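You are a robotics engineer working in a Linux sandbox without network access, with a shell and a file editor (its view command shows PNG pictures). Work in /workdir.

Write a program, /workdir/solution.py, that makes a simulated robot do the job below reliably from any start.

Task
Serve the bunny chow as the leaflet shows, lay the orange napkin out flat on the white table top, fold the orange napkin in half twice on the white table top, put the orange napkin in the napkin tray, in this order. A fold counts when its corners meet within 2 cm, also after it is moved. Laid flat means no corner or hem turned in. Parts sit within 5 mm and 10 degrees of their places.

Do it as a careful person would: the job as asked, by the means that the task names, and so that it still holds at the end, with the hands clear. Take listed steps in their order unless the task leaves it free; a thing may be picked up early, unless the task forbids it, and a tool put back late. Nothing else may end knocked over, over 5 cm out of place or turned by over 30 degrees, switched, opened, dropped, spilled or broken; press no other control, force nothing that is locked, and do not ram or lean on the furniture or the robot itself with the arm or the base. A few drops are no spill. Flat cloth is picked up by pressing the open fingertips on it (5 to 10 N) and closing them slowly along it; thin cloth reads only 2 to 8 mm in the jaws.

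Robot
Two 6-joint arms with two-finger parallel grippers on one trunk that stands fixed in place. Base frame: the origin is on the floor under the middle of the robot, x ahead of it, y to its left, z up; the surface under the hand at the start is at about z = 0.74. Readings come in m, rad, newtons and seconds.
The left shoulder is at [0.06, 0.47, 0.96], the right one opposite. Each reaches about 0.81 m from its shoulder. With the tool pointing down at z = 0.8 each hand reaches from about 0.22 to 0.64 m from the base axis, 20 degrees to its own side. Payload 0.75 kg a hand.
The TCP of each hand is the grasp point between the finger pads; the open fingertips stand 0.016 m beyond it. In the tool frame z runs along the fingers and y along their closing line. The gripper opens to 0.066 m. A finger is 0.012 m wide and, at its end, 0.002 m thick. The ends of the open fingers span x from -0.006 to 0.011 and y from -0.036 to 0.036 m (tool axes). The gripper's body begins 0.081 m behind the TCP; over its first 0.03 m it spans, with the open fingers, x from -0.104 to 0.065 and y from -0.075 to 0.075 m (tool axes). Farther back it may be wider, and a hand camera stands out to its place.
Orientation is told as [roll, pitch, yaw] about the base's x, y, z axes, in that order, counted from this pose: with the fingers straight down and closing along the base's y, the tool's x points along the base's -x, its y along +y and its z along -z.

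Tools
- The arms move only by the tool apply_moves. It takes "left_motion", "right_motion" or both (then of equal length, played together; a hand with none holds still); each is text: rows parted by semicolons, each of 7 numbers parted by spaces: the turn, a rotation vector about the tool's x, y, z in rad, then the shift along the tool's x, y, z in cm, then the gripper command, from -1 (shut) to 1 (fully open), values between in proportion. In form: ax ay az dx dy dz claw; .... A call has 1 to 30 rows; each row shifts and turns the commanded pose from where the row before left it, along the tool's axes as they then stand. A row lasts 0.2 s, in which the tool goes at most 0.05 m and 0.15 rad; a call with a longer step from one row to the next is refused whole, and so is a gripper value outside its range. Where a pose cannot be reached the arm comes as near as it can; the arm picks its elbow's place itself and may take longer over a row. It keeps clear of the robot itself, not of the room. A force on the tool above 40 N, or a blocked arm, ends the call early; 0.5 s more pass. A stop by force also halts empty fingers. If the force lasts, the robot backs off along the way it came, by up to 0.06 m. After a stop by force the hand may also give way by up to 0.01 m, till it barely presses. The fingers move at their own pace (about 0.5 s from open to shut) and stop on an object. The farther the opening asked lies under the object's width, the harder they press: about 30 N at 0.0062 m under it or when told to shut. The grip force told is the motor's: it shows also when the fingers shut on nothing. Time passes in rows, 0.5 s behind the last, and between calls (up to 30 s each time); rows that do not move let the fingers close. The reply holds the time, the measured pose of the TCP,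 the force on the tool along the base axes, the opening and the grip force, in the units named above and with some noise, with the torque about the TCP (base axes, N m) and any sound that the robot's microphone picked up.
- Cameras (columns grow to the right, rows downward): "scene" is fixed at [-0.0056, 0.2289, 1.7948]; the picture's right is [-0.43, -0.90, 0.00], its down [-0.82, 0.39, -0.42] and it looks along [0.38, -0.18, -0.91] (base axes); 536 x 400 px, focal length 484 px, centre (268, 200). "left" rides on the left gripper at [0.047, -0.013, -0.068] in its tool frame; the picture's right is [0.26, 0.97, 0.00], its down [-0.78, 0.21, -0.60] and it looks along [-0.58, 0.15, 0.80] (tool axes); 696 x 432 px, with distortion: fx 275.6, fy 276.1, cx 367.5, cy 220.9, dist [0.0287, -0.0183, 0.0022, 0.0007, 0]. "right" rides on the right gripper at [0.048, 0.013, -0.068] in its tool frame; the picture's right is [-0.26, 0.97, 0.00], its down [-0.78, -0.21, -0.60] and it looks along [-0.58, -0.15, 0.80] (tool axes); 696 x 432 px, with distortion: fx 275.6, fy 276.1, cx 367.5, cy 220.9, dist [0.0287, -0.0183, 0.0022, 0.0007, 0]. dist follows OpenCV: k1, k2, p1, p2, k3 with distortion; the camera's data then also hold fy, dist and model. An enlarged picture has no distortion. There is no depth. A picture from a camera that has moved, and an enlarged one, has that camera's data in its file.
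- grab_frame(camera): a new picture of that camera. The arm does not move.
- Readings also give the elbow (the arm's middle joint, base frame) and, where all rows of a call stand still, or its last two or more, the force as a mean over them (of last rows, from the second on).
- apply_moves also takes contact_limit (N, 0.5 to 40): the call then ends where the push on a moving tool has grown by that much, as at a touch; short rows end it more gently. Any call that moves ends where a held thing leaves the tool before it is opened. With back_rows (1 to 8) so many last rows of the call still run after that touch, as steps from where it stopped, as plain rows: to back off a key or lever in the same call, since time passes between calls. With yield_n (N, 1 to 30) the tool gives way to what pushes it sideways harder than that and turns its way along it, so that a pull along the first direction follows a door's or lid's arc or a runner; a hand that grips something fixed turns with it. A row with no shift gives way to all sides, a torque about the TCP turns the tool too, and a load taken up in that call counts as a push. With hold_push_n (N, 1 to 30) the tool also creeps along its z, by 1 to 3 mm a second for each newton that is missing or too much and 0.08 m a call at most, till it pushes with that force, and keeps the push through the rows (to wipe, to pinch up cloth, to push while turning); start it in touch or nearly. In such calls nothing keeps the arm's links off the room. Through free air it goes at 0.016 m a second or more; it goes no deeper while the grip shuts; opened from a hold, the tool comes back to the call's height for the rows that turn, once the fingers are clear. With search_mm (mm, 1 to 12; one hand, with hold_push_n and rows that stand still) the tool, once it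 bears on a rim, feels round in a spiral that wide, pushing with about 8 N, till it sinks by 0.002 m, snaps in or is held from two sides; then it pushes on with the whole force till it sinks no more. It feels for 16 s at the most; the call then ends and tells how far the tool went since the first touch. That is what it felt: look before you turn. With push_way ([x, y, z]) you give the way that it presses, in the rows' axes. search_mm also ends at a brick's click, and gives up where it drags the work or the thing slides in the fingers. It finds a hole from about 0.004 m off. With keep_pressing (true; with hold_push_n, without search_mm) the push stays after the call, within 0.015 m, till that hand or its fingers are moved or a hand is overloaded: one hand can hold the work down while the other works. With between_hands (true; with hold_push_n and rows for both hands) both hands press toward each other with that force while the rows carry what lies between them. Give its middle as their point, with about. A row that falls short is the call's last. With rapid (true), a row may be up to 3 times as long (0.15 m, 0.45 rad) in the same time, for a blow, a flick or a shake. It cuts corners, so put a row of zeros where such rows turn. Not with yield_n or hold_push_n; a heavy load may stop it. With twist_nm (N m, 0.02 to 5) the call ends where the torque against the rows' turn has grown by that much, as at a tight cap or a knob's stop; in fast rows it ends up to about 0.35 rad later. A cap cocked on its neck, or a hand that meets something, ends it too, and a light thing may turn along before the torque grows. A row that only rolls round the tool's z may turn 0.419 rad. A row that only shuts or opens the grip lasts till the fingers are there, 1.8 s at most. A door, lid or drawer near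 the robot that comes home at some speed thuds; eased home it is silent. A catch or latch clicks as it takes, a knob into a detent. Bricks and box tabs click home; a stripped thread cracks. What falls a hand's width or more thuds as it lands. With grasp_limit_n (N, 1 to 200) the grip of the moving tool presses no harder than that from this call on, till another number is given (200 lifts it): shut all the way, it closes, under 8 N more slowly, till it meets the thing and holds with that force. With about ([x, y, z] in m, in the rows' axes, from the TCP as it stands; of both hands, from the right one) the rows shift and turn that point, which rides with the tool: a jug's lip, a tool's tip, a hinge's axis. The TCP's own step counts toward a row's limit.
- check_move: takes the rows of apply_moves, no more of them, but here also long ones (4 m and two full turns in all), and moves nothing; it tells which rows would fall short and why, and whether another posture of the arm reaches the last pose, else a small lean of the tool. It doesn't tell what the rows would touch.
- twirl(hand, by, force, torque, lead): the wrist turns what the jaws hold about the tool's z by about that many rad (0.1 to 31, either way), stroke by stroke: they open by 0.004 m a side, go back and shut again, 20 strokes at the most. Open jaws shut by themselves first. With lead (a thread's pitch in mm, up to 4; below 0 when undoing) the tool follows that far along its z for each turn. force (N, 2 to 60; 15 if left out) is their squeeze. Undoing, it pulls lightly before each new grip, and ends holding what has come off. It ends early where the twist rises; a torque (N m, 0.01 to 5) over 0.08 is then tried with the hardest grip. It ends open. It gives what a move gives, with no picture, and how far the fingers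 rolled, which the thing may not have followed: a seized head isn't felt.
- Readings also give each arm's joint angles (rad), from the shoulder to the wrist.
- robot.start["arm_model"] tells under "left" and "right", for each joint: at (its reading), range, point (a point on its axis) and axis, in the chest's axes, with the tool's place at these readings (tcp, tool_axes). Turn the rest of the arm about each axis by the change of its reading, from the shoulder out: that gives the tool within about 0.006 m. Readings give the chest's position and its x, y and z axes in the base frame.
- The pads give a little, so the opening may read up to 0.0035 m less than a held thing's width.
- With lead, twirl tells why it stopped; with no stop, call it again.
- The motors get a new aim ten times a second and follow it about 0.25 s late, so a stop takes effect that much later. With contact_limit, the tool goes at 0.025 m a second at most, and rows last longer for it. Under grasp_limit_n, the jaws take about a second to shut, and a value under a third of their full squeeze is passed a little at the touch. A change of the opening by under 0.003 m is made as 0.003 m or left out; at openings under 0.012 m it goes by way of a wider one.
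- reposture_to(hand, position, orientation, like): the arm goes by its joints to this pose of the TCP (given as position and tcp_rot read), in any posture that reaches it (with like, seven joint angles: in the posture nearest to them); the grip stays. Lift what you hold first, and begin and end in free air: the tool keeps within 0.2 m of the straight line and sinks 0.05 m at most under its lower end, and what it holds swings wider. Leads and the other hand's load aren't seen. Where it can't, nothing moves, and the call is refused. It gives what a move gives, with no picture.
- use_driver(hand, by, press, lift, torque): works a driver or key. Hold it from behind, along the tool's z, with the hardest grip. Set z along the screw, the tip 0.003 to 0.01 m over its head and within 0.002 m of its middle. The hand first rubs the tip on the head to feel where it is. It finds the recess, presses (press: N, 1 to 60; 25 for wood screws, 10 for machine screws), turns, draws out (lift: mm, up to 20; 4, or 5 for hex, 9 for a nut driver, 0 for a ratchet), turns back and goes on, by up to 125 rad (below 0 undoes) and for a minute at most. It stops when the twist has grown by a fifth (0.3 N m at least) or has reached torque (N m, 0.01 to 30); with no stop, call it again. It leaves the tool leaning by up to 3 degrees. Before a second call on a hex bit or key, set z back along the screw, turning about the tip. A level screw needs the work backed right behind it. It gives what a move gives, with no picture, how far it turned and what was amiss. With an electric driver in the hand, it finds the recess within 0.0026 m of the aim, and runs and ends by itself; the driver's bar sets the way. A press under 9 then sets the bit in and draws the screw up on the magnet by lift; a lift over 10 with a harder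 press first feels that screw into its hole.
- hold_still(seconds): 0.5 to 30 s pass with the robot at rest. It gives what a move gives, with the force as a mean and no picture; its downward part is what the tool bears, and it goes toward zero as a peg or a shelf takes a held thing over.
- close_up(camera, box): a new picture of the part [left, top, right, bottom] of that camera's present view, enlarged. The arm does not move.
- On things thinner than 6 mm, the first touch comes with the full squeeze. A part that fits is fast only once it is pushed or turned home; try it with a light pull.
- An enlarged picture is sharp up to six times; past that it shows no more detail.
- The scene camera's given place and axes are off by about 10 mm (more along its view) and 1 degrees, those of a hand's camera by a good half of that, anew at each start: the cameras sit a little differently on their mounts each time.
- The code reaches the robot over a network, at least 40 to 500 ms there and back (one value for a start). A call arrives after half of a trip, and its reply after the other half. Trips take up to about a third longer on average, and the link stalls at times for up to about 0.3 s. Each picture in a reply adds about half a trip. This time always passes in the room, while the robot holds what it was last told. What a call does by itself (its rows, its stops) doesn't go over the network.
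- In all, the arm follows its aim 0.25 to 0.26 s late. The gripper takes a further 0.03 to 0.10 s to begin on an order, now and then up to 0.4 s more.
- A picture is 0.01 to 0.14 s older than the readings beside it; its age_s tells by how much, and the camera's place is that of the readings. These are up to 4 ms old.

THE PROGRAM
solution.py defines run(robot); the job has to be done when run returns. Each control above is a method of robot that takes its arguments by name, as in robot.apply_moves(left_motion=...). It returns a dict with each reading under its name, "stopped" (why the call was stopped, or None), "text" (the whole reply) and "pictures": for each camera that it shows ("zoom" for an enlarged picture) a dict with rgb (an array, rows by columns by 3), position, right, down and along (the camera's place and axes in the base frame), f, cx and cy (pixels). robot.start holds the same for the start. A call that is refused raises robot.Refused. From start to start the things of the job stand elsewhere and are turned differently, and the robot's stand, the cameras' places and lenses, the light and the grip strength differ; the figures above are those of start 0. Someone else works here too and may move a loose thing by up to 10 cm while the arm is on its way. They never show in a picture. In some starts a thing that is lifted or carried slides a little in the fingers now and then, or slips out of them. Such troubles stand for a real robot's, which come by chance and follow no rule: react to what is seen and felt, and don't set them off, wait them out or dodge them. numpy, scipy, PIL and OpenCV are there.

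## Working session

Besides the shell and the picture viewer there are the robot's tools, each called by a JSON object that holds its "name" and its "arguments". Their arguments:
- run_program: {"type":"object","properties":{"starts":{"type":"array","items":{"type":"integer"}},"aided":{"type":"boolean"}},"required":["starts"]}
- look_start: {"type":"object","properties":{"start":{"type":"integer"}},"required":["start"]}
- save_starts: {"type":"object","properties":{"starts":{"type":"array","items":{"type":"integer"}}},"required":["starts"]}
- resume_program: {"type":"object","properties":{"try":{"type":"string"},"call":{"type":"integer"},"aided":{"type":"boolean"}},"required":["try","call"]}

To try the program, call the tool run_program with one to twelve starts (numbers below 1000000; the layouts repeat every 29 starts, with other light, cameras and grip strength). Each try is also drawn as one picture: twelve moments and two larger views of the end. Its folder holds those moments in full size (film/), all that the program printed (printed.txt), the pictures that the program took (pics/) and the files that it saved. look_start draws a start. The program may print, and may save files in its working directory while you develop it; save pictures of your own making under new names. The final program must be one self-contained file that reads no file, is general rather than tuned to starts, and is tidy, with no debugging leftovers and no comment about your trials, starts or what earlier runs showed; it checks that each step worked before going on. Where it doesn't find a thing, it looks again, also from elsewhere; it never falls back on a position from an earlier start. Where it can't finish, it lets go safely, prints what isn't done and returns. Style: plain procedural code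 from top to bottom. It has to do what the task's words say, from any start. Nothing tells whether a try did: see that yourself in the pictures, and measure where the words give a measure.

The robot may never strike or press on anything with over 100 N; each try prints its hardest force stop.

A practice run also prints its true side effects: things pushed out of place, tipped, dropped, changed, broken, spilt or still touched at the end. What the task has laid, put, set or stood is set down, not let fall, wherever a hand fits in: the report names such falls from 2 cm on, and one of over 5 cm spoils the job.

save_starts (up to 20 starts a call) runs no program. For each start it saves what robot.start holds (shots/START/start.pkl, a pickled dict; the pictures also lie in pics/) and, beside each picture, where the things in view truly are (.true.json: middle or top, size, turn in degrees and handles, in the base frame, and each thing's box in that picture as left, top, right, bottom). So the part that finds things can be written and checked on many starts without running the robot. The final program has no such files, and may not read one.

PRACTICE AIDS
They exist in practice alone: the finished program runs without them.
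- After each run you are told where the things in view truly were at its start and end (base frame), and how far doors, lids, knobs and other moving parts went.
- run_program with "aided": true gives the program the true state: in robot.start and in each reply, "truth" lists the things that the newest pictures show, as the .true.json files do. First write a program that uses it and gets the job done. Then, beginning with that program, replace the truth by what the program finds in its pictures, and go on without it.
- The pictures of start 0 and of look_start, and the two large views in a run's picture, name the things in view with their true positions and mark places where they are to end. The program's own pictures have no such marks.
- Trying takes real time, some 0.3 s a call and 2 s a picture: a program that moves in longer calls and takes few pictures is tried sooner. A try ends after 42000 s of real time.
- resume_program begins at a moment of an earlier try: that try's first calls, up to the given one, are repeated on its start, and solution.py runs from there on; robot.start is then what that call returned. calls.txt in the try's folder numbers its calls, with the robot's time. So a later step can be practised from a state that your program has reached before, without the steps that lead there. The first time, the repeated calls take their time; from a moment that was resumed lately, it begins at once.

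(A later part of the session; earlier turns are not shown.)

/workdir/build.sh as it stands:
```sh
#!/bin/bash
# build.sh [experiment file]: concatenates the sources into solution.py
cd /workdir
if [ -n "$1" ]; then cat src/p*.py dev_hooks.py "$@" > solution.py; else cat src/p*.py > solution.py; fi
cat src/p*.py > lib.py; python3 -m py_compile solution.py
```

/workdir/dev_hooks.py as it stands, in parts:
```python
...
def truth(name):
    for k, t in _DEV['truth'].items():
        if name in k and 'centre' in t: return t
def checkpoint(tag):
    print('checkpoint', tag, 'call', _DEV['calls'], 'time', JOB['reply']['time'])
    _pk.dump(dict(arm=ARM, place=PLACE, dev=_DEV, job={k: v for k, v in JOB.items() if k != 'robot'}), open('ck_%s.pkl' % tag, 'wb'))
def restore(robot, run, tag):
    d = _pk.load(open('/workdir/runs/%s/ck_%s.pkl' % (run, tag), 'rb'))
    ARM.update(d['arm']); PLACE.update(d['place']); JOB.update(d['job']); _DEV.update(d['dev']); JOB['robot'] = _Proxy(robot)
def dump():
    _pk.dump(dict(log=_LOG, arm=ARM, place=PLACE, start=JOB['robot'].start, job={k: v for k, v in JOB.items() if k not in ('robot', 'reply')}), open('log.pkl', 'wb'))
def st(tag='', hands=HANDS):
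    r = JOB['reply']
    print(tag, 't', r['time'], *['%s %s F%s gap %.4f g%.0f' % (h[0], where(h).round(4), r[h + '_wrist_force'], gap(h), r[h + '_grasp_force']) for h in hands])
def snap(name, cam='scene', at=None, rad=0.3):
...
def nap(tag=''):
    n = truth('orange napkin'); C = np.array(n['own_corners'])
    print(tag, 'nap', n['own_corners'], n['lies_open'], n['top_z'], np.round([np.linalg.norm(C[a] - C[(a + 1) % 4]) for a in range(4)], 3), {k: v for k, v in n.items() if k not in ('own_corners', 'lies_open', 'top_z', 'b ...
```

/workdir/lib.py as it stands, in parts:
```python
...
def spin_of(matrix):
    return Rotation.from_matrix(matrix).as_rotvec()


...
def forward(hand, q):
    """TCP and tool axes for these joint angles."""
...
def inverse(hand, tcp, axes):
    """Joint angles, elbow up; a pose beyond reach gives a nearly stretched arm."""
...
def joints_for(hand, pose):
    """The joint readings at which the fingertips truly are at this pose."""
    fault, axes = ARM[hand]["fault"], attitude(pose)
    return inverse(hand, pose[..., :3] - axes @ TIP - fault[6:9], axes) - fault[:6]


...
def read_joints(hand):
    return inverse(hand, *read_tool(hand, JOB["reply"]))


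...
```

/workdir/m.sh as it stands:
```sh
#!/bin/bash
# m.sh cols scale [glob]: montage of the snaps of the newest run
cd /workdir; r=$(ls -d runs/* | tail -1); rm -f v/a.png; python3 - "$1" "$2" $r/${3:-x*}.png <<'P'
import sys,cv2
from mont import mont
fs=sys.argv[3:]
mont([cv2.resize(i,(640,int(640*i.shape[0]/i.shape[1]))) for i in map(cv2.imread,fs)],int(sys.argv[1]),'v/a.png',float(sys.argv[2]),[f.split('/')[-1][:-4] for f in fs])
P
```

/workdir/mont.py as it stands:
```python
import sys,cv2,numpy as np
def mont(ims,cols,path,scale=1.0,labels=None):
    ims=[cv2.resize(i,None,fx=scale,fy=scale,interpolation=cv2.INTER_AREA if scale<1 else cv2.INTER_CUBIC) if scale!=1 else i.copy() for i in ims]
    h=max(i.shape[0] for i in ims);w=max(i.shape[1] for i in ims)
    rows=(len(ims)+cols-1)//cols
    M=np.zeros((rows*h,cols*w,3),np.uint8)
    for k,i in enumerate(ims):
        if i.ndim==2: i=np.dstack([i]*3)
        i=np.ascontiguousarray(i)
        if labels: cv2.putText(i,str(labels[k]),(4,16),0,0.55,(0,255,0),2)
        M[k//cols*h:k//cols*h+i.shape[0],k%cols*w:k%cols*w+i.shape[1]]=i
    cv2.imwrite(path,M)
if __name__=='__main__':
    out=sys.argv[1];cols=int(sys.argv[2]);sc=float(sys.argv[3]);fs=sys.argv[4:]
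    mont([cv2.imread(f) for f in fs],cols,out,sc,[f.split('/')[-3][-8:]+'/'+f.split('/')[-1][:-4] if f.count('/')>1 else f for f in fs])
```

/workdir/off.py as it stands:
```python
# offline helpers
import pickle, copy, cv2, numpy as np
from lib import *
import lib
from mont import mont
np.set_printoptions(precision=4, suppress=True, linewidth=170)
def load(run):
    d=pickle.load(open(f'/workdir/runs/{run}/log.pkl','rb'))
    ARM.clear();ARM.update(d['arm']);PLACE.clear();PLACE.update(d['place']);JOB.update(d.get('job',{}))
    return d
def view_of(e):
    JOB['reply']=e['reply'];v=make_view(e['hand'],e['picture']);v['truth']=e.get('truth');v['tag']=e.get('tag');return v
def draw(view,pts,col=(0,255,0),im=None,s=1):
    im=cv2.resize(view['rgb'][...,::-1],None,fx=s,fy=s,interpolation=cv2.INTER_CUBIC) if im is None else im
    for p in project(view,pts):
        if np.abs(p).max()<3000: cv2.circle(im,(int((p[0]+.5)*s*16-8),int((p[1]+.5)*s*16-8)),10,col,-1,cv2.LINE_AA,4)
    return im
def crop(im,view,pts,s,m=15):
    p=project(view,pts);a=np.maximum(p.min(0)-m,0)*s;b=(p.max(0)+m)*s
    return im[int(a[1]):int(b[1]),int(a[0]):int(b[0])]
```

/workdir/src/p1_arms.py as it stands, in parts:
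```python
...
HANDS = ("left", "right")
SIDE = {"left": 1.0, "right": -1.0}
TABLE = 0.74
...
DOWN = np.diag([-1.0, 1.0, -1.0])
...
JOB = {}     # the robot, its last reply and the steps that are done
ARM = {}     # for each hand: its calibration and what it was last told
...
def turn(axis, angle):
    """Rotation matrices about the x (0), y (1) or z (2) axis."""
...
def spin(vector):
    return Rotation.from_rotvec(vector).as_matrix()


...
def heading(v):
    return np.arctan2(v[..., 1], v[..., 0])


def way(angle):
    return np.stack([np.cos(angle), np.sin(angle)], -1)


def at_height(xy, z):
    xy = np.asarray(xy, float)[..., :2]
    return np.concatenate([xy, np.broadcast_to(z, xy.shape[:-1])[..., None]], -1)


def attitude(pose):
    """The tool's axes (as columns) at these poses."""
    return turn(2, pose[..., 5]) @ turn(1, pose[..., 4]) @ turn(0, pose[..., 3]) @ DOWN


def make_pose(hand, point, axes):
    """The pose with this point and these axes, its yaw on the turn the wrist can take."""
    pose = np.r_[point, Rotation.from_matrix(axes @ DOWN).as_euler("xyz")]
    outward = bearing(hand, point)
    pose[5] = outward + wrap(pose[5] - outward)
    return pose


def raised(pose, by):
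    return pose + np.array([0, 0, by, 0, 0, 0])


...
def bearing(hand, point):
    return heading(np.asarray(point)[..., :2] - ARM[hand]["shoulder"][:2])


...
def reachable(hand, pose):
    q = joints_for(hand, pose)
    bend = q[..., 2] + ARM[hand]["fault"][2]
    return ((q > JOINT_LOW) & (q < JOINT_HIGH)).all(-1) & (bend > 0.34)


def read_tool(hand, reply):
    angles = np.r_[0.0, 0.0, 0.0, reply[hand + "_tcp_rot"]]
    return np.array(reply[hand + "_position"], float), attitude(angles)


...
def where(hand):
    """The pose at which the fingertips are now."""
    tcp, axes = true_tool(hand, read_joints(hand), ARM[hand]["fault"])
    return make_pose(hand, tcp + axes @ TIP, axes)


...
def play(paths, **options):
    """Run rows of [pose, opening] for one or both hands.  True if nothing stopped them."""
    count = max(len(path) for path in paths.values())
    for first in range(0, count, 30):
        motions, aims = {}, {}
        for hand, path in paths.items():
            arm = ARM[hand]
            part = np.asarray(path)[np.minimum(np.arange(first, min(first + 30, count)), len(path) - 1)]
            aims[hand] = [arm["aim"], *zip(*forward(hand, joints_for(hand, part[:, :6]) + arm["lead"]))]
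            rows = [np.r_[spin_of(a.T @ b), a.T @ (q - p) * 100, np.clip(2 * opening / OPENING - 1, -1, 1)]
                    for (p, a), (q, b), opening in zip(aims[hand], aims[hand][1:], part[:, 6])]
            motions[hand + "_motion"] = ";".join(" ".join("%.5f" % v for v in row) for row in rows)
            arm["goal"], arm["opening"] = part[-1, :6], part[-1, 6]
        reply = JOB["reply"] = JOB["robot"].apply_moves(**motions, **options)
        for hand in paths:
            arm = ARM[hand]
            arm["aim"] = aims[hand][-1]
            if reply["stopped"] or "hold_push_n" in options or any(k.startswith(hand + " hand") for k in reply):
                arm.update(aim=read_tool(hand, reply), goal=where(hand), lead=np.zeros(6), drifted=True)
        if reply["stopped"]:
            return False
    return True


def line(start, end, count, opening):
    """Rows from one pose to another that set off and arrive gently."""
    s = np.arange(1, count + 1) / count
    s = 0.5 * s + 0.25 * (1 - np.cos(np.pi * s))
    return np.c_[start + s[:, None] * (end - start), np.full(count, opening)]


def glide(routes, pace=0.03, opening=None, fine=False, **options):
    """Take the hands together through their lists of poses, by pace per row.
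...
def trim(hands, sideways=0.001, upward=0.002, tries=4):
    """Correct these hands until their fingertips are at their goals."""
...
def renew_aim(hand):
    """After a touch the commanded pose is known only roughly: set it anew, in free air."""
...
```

View /workdir/v/a.png

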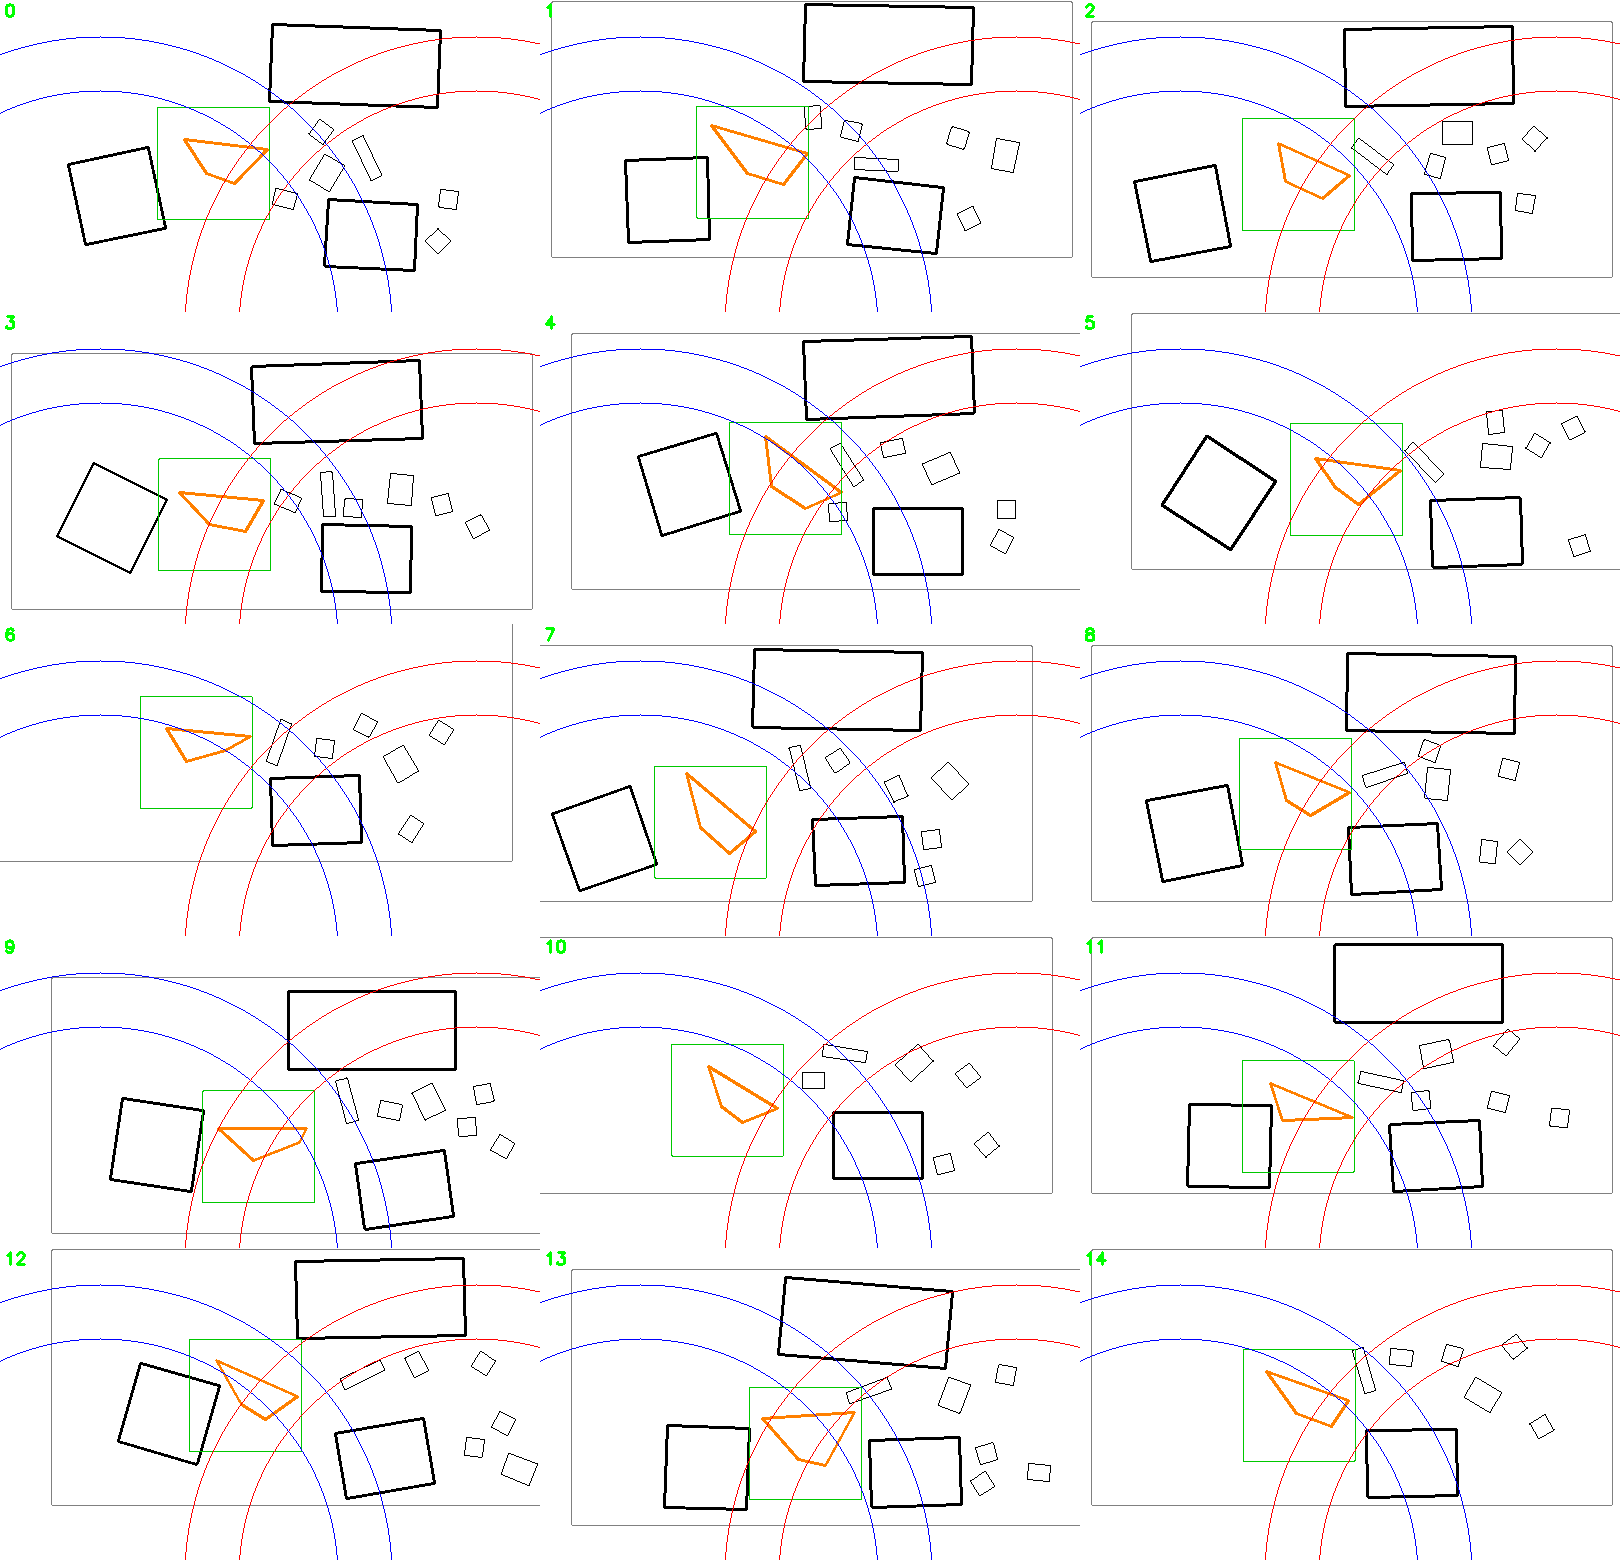

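View /workdir/v/b.png

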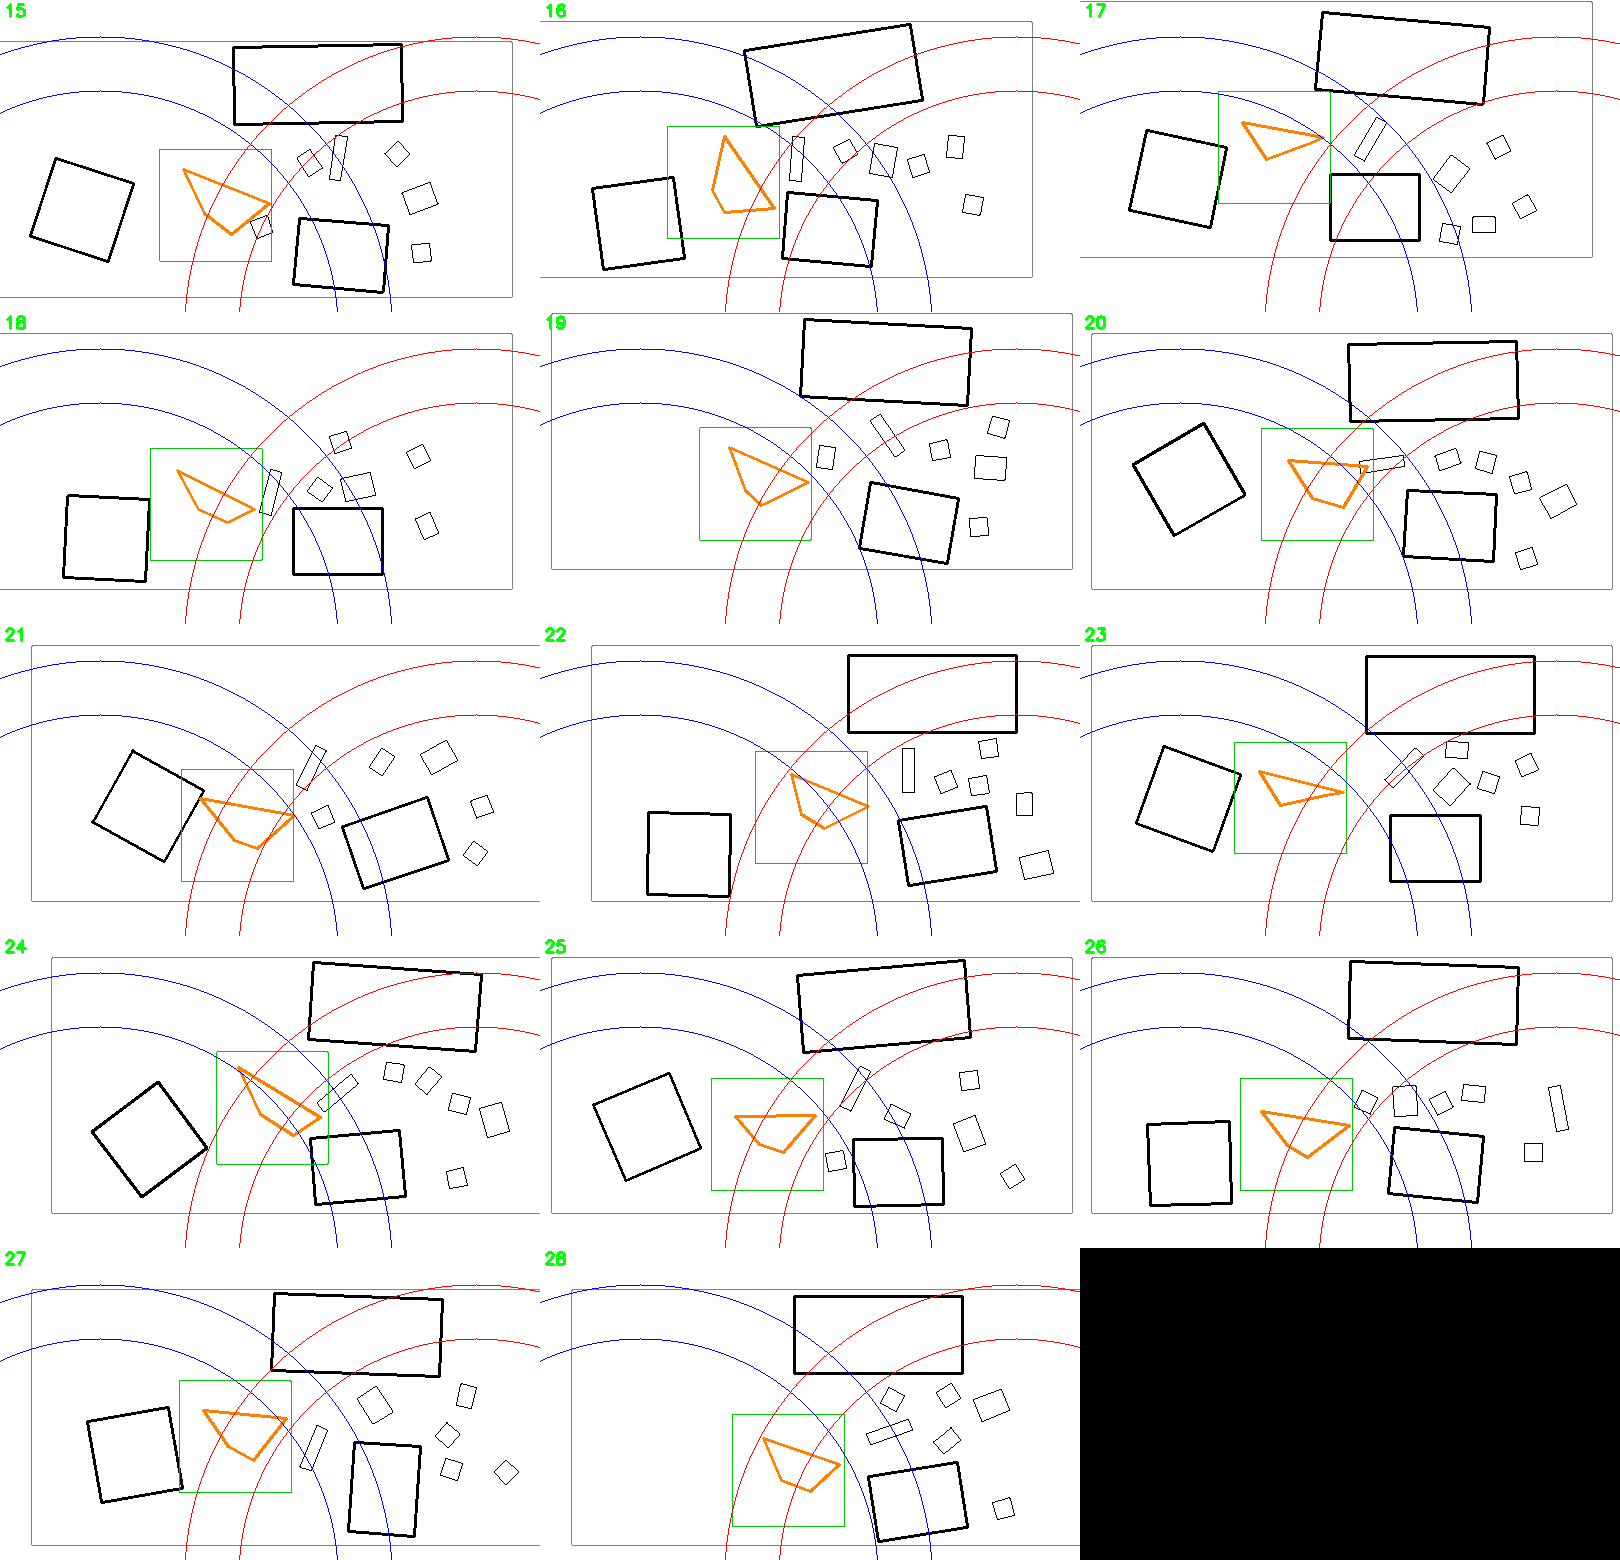

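```bash
cd /workdir && python3 - <<'E'
s=open('src/p1_arms.py').read()
old=s[s.index("        reply = JOB[\"reply\"] = JOB[\"robot\"].apply_moves"):s.index("def line(")]
new='''        before = {hand: where(hand) for hand in paths}
        reply = JOB["reply"] = JOB["robot"].apply_moves(**motions, **options)
        for hand in paths:
            arm = ARM[hand]
            arm["aim"] = aims[hand][-1]
            if reply["stopped"] or any(key.startswith(hand + " hand") for key in reply):
                arm.update(aim=read_tool(hand, reply), goal=where(hand), lead=np.zeros(6), drifted=True)
            elif "hold_push_n" in options:
                sunk = where(hand)[2] - before[hand][2]
                arm.update(aim=(arm["aim"][0] + [0, 0, sunk], arm["aim"][1]), goal=raised(arm["goal"], sunk), drifted=True)
        if reply["stopped"]:
            return False
    return True


'''
s=s.replace(old,new);open('src/p1_arms.py','w').write(s)
E
cat > ex_cloth.py <<'E'
def tilted(hand, point, yaw, lean):
    out = bearing(hand, point)
    axes = spin(np.r_[way(out - np.pi / 2), 0] * lean) @ turn(2, yaw) @ DOWN
    return make_pose(hand, point, axes)
def least_lean(hand, point, yaw):
    for lean in np.arange(0,1.6,.05):
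        if reachable(hand, tilted(hand, point, yaw, lean)): return tilted(hand, point, yaw, lean+.08 if lean else 0)
    print('UNREACHABLE',hand,point)
def downward(hand):
    return (attitude(ARM[hand]['goal']).T @ [0,0,-1.]).tolist()
def pinch(hand, pose, opening, force=7, rows=4):
    glide({hand: [raised(pose, .07)]}, opening=opening)
    renew_aim(hand)
    glide({hand: [raised(pose, .012)]}, pace=.015); trim([hand])
    g = ARM[hand]['goal']
    play({hand: [np.r_[g, opening]] * 8}, hold_push_n=force, push_way=downward(hand)); st('touch', [hand])
    g = ARM[hand]['goal']
    play({hand: [np.r_[g, opening * max(0, 1 - k / rows)] for k in range(1, rows + 2)]}, hold_push_n=force, push_way=downward(hand)); st('pinched', [hand])
E
cat > e3.py <<'E'
def run(robot):
    restore(robot,'010_start13','survey')
    try:
        C=nap();m=np.array(truth('orange napkin')['centre'])
        P={}
        for h,c,d in (('left',C[3],way(-2.09)),('right',C[2],way(2.5))):
            P[h]=make_pose(h,at_height(c[:2]+d*.028,TABLE),turn(2,heading(d))@DOWN);print(P[h],reachable(h,P[h]))
        for h in HANDS:
            glide({h:[raised(P[h],.2),raised(P[h],.07)]});snap('above',h)
            pinch(h,P[h],.03)
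        snap('s',at=m);nap()
        glide({h:raised(ARM[h]['goal'],.05) for h in HANDS},pace=.01);st('lift')
        for h in HANDS: renew_aim(h)
        st('renewed');print([ARM[h]['goal'] for h in HANDS])
        checkpoint('a')
        y0=.047
        up={h:least_lean(h,[.47,y0+SIDE[h]*.115,1.05],P[h][5]) for h in HANDS};print(up)
        glide(up,pace=.02);st('up');snap('s',at=m+[0,0,.1]);nap();snap('l','left');snap('r','right')
        checkpoint('b')
    finally: dump()
E
./build.sh ex_cloth.py e3.py
```

```text
(no output)
```

{"name": "resume_program", "arguments": {"try": "010_start13", "call": 42, "aided": true}}

```text
start 13: the program ran to its end; ended at 122 s after 25 calls; force stops 0; side effects: none; picture: runs/013_start13/film.png
truly, at the start (base frame, m): serving board middle [0.319, -0.219, 0.748], turned -88.0 degrees; curry-filled loaf middle [0.512, -0.316, 0.77], turned -111.0 degrees; bread plug middle [0.318, -0.527, 0.752], turned -5.0 degrees; sambal spoon middle [0.523, -0.102, 0.746], turned -70.0 degrees; carrot sambal dish middle [0.562, -0.445, 0.756], turned 80.0 degrees; chutney dish middle [0.366, -0.397, 0.756], turned -163.0 degrees; raita dish middle [0.291, -0.387, 0.756], turned 123.0 degrees; orange napkin middle [0.392, 0.056, 0.756], its own corners [[0.351, 0.074, 0.74], [0.337, 0.007, 0.755], [0.47, -0.067, 0.741], [0.454, 0.163, 0.743]], 35% lying open; white table top top [0.506, -0.01, 0.74], turned -90.0 degrees; tray top [0.331, 0.303, 0.745], turned -92.0 degrees; napkin tray middle [0.331, 0.303, 0.754], turned -92.0 degrees; leaflet middle [0.692, -0.094, 0.873], turned -95.0 degrees
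truly, at the end (base frame, m): serving board middle [0.319, -0.219, 0.748], turned -88.0 degrees; curry-filled loaf middle [0.512, -0.316, 0.77], turned -111.0 degrees; bread plug middle [0.318, -0.527, 0.752], turned -5.0 degrees; sambal spoon middle [0.523, -0.102, 0.746], turned -70.0 degrees; carrot sambal dish middle [0.562, -0.445, 0.756], turned 80.0 degrees; chutney dish middle [0.366, -0.397, 0.756], turned -163.0 degrees; raita dish middle [0.291, -0.387, 0.756], turned 123.0 degrees; orange napkin middle [0.395, 0.057, 0.754], its own corners [[0.351, 0.074, 0.74], [0.337, 0.008, 0.755], [0.457, -0.079, 0.741], [0.455, 0.172, 0.743]], 39% lying open; white table top top [0.506, -0.01, 0.74], turned -90.0 degrees; tray top [0.331, 0.303, 0.745], turned -92.0 degrees; leaflet middle [0.692, -0.094, 0.873], turned -95.0 degrees; napkin tray middle [0.331, 0.303, 0.754], turned -92.0 degrees
 nap [[0.351, 0.074, 0.74], [0.337, 0.007, 0.755], [0.47, -0.067, 0.741], [0.454, 0.163, 0.743]] 0.35 0.8 [0.07  0.153 0.231 0.136] {}
[ 0.4401  0.1387  0.74    0.      0.     -2.09  ] True
[ 0.4476 -0.0502  0.74    0.      0.      2.5   ] True
touch t 90.5 l [ 0.4413  0.1373  0.7406  0.0034 -0.0073 -2.0861] F[-6.3, 5.5, 11.5] gap 0.0302 g0
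pinched t 97.3 l [ 0.4424  0.1366  0.7405  0.0085 -0.0076 -2.085 ] F[-2.6, 1.4, 10.0] gap 0.0000 g7
touch t 112.2 r [ 0.456  -0.0399  0.7484 -0.0482  0.0029  2.4983] F[-12.0, -13.1, 3.0] gap 0.0300 g0
pinched t 114.0 r [ 0.457  -0.0386  0.7423 -0.0504  0.0028  2.5072] F[-7.6, -10.7, 5.6] gap 0.0000 g20
 nap [[0.351, 0.074, 0.74], [0.337, 0.008, 0.755], [0.468, -0.068, 0.742], [0.455, 0.164, 0.744]] 0.36 0.794 [0.069 0.152 0.232 0.138] {}
lift t 116.0 l [ 0.436   0.1396  0.7758 -0.0289 -0.0011 -2.0879] F[1.1, -1.1, -7.4] gap 0.0000 g7 r [ 0.4471 -0.0527  0.7518  0.0276  0.006   2.5052] F[6.0, 6.9, -6.6] gap 0.0000 g20
renewed t 117.6 l [ 0.4344  0.1425  0.7742 -0.0357  0.0041 -2.0892] F[9.9, -8.9, -5.1] gap 0.0000 g8 r [ 0.4429 -0.0546  0.7668  0.036  -0.0017  2.5014] F[14.3, 14.8, -5.5] gap 0.0000 g19
[array([ 0.4401,  0.1387,  0.7914,  0.    ,  0.    , -2.09  ]), array([ 0.4476, -0.0502,  0.7898,  0.    ,  0.    ,  2.5   ])]
checkpoint a call 63 time 117.6
{'left': array([ 0.47 ,  0.162,  1.05 ,  0.   ,  0.   , -2.09 ]), 'right': array([ 0.47  , -0.068 ,  1.05  , -0.3264,  0.0497,  2.4918])}
up t 121.1 l [ 0.4685  0.1618  1.0398 -0.0229  0.0034 -2.0874] F[-13.8, 11.3, -6.4] gap 0.0000 g7 r [ 0.4694 -0.0662  1.0226 -0.2756  0.0439  2.4938] F[-0.1, 1.8, -5.7] gap 0.0000 g19
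 nap [[0.351, 0.074, 0.74], [0.337, 0.008, 0.755], [0.457, -0.079, 0.741], [0.455, 0.172, 0.743]] 0.39 0.794 [0.069 0.149 0.251 0.143] {}
checkpoint b call 67 time 121.1
```

```bash
cd /workdir && ./m.sh 3 0.8
```

```text
(no output)
```

View /workdir/v/a.png

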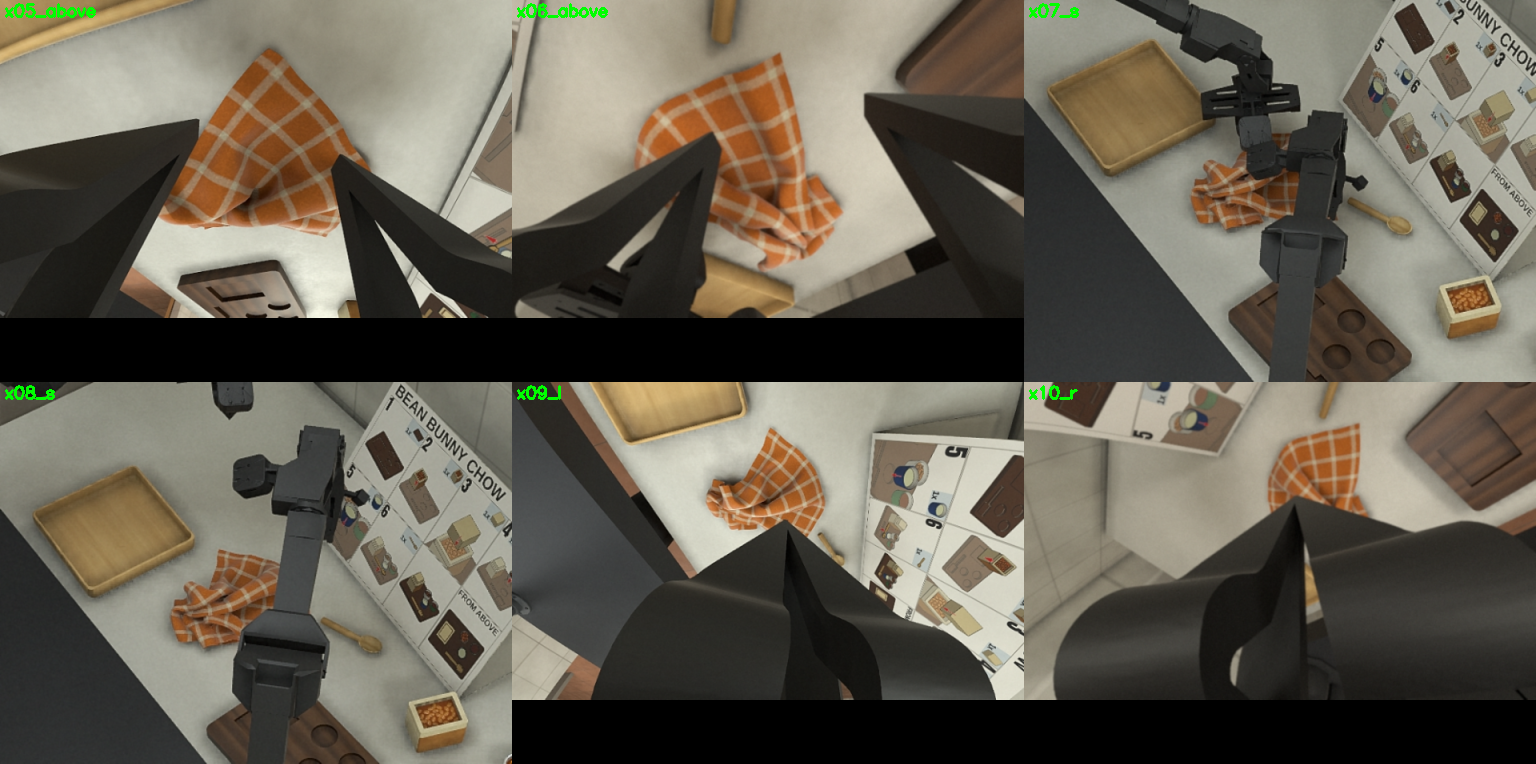

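```bash
cd /workdir && python3 - <<'E'
s=open('e3.py').read()
s=s.replace("d*.028,TABLE),turn(2,heading(d))@DOWN)","d*.036,TABLE),turn(2,heading(d)+np.pi)@DOWN)").replace("pinch(h,P[h],.03)","pinch(h,P[h],.044,rows=8);snap('pinched',h)").replace("SIDE[h]*.115","SIDE[h]*.11")
open('e3.py','w').write(s)
E
./build.sh ex_cloth.py e3.py
```

```text
(no output)
```

{"name": "resume_program", "arguments": {"try": "010_start13", "call": 42, "aided": true}}

```text
start 13: the program ran to its end; ended at 120 s after 30 calls; force stops 0; side effects: bc napkin is still touched; picture: runs/014_start13/film.png
truly, at the start (base frame, m): serving board middle [0.319, -0.219, 0.748], turned -88.0 degrees; curry-filled loaf middle [0.512, -0.316, 0.77], turned -111.0 degrees; bread plug middle [0.318, -0.527, 0.752], turned -5.0 degrees; sambal spoon middle [0.523, -0.102, 0.746], turned -70.0 degrees; carrot sambal dish middle [0.562, -0.445, 0.756], turned 80.0 degrees; chutney dish middle [0.366, -0.397, 0.756], turned -163.0 degrees; raita dish middle [0.291, -0.387, 0.756], turned 123.0 degrees; orange napkin middle [0.392, 0.056, 0.756], its own corners [[0.351, 0.074, 0.74], [0.337, 0.007, 0.755], [0.47, -0.067, 0.741], [0.454, 0.163, 0.743]], 35% lying open; white table top top [0.506, -0.01, 0.74], turned -90.0 degrees; tray top [0.331, 0.303, 0.745], turned -92.0 degrees; napkin tray middle [0.331, 0.303, 0.754], turned -92.0 degrees; leaflet middle [0.692, -0.094, 0.873], turned -95.0 degrees
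truly, at the end (base frame, m): serving board middle [0.319, -0.219, 0.748], turned -88.0 degrees; curry-filled loaf middle [0.512, -0.316, 0.77], turned -111.0 degrees; bread plug middle [0.318, -0.527, 0.752], turned -5.0 degrees; sambal spoon middle [0.523, -0.102, 0.746], turned -70.0 degrees; carrot sambal dish middle [0.562, -0.445, 0.756], turned 80.0 degrees; chutney dish middle [0.366, -0.397, 0.756], turned -163.0 degrees; raita dish middle [0.291, -0.387, 0.756], turned 123.0 degrees; orange napkin middle [0.454, 0.059, 0.934], its own corners [[0.501, 0.144, 0.813], [0.445, -0.066, 0.794], [0.491, -0.082, 1.031], [0.492, 0.176, 1.032]], 20% lying open; tray top [0.331, 0.303, 0.745], turned -92.0 degrees; leaflet middle [0.692, -0.094, 0.873], turned -95.0 degrees; napkin tray middle [0.331, 0.303, 0.754], turned -92.0 degrees
 nap [[0.351, 0.074, 0.74], [0.337, 0.007, 0.755], [0.47, -0.067, 0.741], [0.454, 0.163, 0.743]] 0.35 0.8 [0.07  0.153 0.231 0.136] {}
[0.4361 0.1317 0.74   0.     0.     1.0516] True
[ 0.4412 -0.0455  0.74    0.      0.     -0.6416] True
touch t 91.3 l [ 0.4411  0.1283  0.7413 -0.0247  0.0044  1.0531] F[-8.2, 6.5, 8.3] gap 0.0442 g1
pinched t 95.2 l [ 0.4456  0.1243  0.7404 -0.0436  0.0074  1.0534] F[-4.0, 2.6, 10.5] gap 0.0019 g27
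touch t 108.6 r [ 0.4451 -0.042   0.7417  0.0181  0.0007 -0.6431] F[-10.4, -10.6, 9.7] gap 0.0438 g0
pinched t 111.6 r [ 0.4481 -0.0386  0.7417  0.0342 -0.0016 -0.643 ] F[8.3, 9.4, 11.7] gap 0.0019 g26
 nap [[0.351, 0.074, 0.74], [0.337, 0.008, 0.755], [0.471, -0.063, 0.745], [0.469, 0.153, 0.741]] 0.34 0.793 [0.069 0.152 0.216 0.142] {}
lift t 113.8 l [ 0.4329  0.132   0.7605  0.0256 -0.0021  1.0548] F[2.1, -1.1, -5.9] gap 0.0019 g26 r [ 0.4409 -0.0486  0.7599 -0.0217 -0.0048 -0.6387] F[13.2, 13.8, -5.1] gap 0.0019 g26
renewed t 115.5 l [ 0.4308  0.1345  0.7749  0.0305 -0.004   1.0539] F[9.9, -8.5, -5.5] gap 0.0019 g26 r [ 0.4375 -0.0513  0.7685 -0.0339 -0.0012 -0.6406] F[11.1, 13.0, -5.8] gap 0.0019 g26
[array([0.4361, 0.1317, 0.7933, 0.    , 0.    , 1.0516]), array([ 0.4412, -0.0455,  0.7916,  0.    ,  0.    , -0.6416])]
checkpoint a call 68 time 115.5
{'left': array([0.47  , 0.157 , 1.05  , 0.    , 0.    , 1.0516]), 'right': array([ 0.47  , -0.063 ,  1.05  ,  0.3267, -0.0478, -0.6495])}
up t 119.1 l [0.4668 0.1518 1.041  0.0217 0.0017 1.0435] F[-14.8, 8.6, -7.2] gap 0.0019 g26 r [ 0.4673 -0.0586  1.0283  0.2846 -0.0385 -0.6405] F[7.4, 9.1, 1.6] gap 0.0019 g26
 nap [[0.509, 0.124, 0.813], [0.434, -0.07, 0.795], [0.491, -0.082, 1.031], [0.491, 0.176, 1.028]] 0.19 1.051 [0.209 0.243 0.258 0.222] {}
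checkpoint b call 72 time 119.1
```

```bash
cd /workdir && ./m.sh 4 0.7
```

```text
(no output)
```

View /workdir/v/a.png

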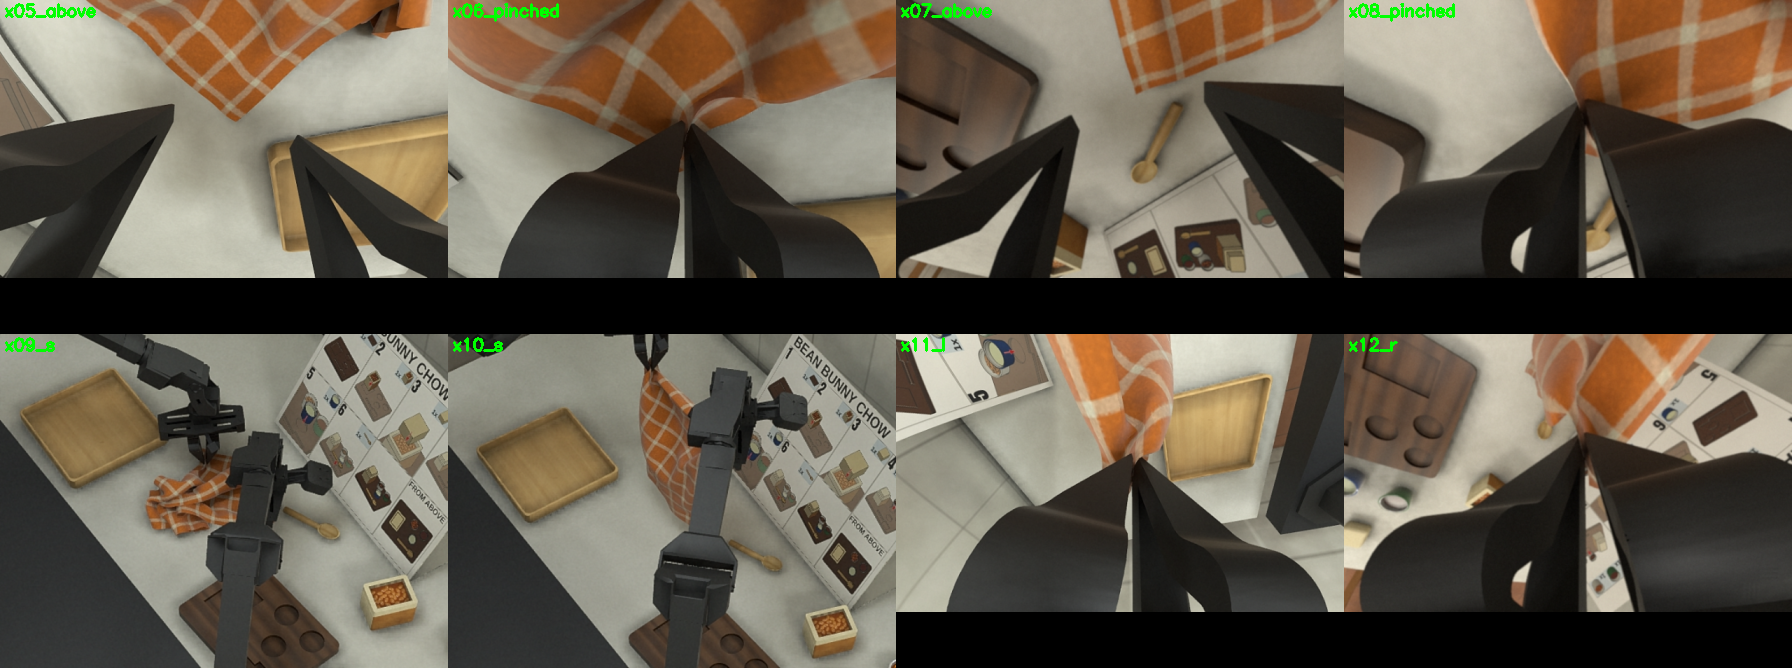

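```bash
cd /workdir && cat > t4.py <<'E'
from off import *
def jac(h,q):
    p,a=forward(h,q);J=np.zeros((6,6))
    for i in range(6):
        d=np.zeros(6);d[i]=1e-5;p2,a2=forward(h,q+d);J[:3,i]=(p2-p)/1e-5;J[3:,i]=spin_of(a2@a.T)/1e-5
    return J
for run in ('010_start0','010_start13','010_start4','009_start15','009_start17'):
  d=load(run)
  for h in HANDS:
    L=[];T=[];Q=[]
    for e in d['log']:
        if e['hand']!=h: continue
        r=e['reply'];q=inverse(h,*read_tool(h,r));lag=inverse(h,*e['arm'][h]['aim'])-q
        tau=jac(h,q).T@np.r_[r[h+'_wrist_force'],r[h+'_torque']]
        L.append(lag);T.append(tau);Q.append(q)
    L=np.array(L);T=np.array(T)
    out=[]
    for i in range(6):
        k,c=np.polyfit(L[:,i],T[:,i],1);out.append('%.0f(%.2f)r%.2f'%(k,c,np.corrcoef(L[:,i],T[:,i])[0,1]))
    print(run,h,*out)
    if run=='010_start13' and h=='left':
        for l,t,q in zip(L,T,Q): print((l*1e3).round(1),t.round(2),q.round(2))
E
python3 t4.py
```

```text
010_start0 left -14(-0.06)r-0.14 22(0.64)r0.39 -186(-0.72)r-0.73 -1(-0.05)r-0.07 117(0.15)r0.42 -2(-0.01)r-0.78
010_start0 right -10(0.34)r-0.11 32(0.12)r0.35 -284(-1.24)r-0.85 3(-0.10)r0.19 60(0.11)r0.15 -0(0.02)r-0.01
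010_start13 left 35(0.33)r0.23 32(0.73)r0.56 -154(-0.33)r-0.53 -13(0.04)r-0.52 96(-0.36)r0.31 -1(-0.01)r-0.11
[ 0.2 -2.2 -1.8  6.3  8.6  3.9] [ 0.1   0.24 -2.66 -0.2  -2.04 -0.02] [-0.61 -0.16  1.71 -0.06  1.73 -0.36]
[-11.4  11.8  -9.9   9.3   0.6  -9.7] [-0.01  1.    2.97 -0.01  1.65  0.05] [-0.62  0.23  1.21 -0.03  1.75 -0.37]
[-10.3 -15.9  -3.3  13.8   2.4  -7.9] [-0.06  0.16 -3.21  0.05 -2.48  0.02] [-0.36  0.15  1.36  0.    1.5  -0.1 ]
[-9.8 -3.9 -1.5 17.6  2.5 -7.7] [ 0.22  0.15 -1.78 -0.19 -1.11 -0.07] [-0.41 -0.04  2.03 -0.18  1.15  2.  ]
[ -6.7  -8.3  -0.2   8.   -8.8 -11.7] [ 0.72 -0.17 -1.68 -0.41 -1.37  0.  ] [ 0.81 -0.63  2.72 -0.77  1.29  2.12]
[ 1.6  8.8 -5.1  3.6  4.6 -6.1] [ 0.37  1.22  3.27 -0.01  2.25  0.03] [-0.89  0.75  0.86  0.16  2.04 -2.15]
[-4.5 -3.4 -1.1  1.3  5.1 -0.4] [-0.41  0.08 -2.37  0.24 -1.32 -0.05] [-1.28 -0.24  2.17  0.42  1.24 -2.62]
[ 1.3  3.2  3.2 -7.4 -7.6  3.2] [-0.16  2.49  3.98  0.05  3.78 -0.01] [-1.16  0.86  0.48 -0.07  1.38  1.44]
[ -5.7 -17.7   8.1  -0.3 -11.   -8.8] [-0.12  1.42 -2.37 -0.07 -1.33 -0.05] [-1.23  0.36  1.7  -0.01  0.35  0.02]
[  0.5 -40.1  30.9  -7.6 -21.5   5. ] [ 2.26 -0.61 -3.55  0.25 -4.75  0.01] [-0.95  0.93  0.51 -0.53  1.32 -1.55]
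[ -3.1 -21.3  11.    3.7  -3.8  -0.9] [-0.12 -0.34 -4.58 -0.02 -4.09  0.03] [-0.88  0.67  0.97 -0.04  1.48  0.66]
[-1.9  4.  -4.9  2.5  3.7 -5.1] [0.13 0.81 1.74 0.07 1.19 0.02] [-0.9   0.67  0.93 -0.04  1.5  -1.56]
[-1.8  9.9 -4.7  3.8 -1.5  1.9] [-0.45  0.6   2.76  0.06  2.37 -0.02] [-0.81  0.68  0.92 -0.14  1.51  1.74]
010_start13 right 1(0.07)r0.01 14(0.07)r0.18 -211(0.03)r-0.89 -21(0.08)r-0.42 15(-0.09)r0.07 -0(-0.02)r-0.03
010_start4 left -73(-0.07)r-0.59 10(0.20)r0.10 -134(0.17)r-0.40 -8(-0.03)r-0.42 54(0.42)r0.19 -5(-0.03)r-0.74
010_start4 right -30(0.23)r-0.24 29(0.34)r0.35 -207(0.35)r-0.61 10(-0.11)r0.38 60(0.26)r0.13 2(0.01)r0.37
009_start15 left -12(0.17)r-0.12 5(0.12)r0.12 -52(-0.34)r-0.19 -11(-0.02)r-0.60 -18(-0.20)r-0.06 -1(-0.00)r-0.09
009_start15 right 37(-0.10)r0.26 28(0.35)r0.46 -290(-0.20)r-0.82 -7(-0.07)r-0.24 187(-0.25)r0.57 -3(-0.01)r-0.41
009_start17 left -106(0.05)r-0.49 6(0.41)r0.09 -228(0.06)r-0.74 3(-0.16)r0.11 99(0.05)r0.35 -1(-0.00)r-0.15
009_start17 right 23(0.07)r0.07 38(0.75)r0.58 -182(-0.13)r-0.52 -9(-0.07)r-0.22 121(0.30)r0.34 -6(-0.00)r-0.84
```

```bash
cd /workdir && cat > e4.py <<'E'
def rep(h,tag):
    r=JOB['reply'];q=read_joints(h);lag=inverse(h,*ARM[h]['aim'])-q
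    print(tag,'miss',((where(h)-ARM[h]['goal'])*1e3).round(1),'lag',(lag*1e3).round(0),'F',r[h+'_wrist_force'],r[h+'_torque'])
def run(robot):
    restore(robot,'010_start13','survey')
    h='left'
    ARM[h]['drifted']=True;renew_aim(h);rep(h,'renew')
    for xy in ((.55,.25),(.35,.55),(.24,.12)):
        p=make_pose(h,at_height(xy,TABLE),turn(2,bearing(h,xy)+np.pi/2)@DOWN);print(p,joints_for(h,p))
        glide({h:[raised(p,.15),raised(p,.05)]},opening=.05);rep(h,'hi')
        glide({h:[raised(p,.015)]},pace=.01);rep(h,'lo')
        ARM[h]['lead']=inverse(h,*ARM[h]['aim'])-read_joints(h)
        glide({h:[raised(p,.004)]},pace=.01,fine=True);rep(h,'hover')
        ARM[h]['lead']=inverse(h,*ARM[h]['aim'])-read_joints(h)
        glide({h:[p]},pace=.01,fine=True);rep(h,'on')
        for k in range(5):
            ARM[h]['lead'][1]+=.006;play({h:[np.r_[p,.05]]*3});rep(h,'press')
        ARM[h]['lead'][2]+=.006;play({h:[np.r_[p,.05]]*3});rep(h,'elbow')
        glide({h:[raised(p,.15)]});rep(h,'up')
E
./build.sh ex_cloth.py e4.py
```

```text
(no output)
```

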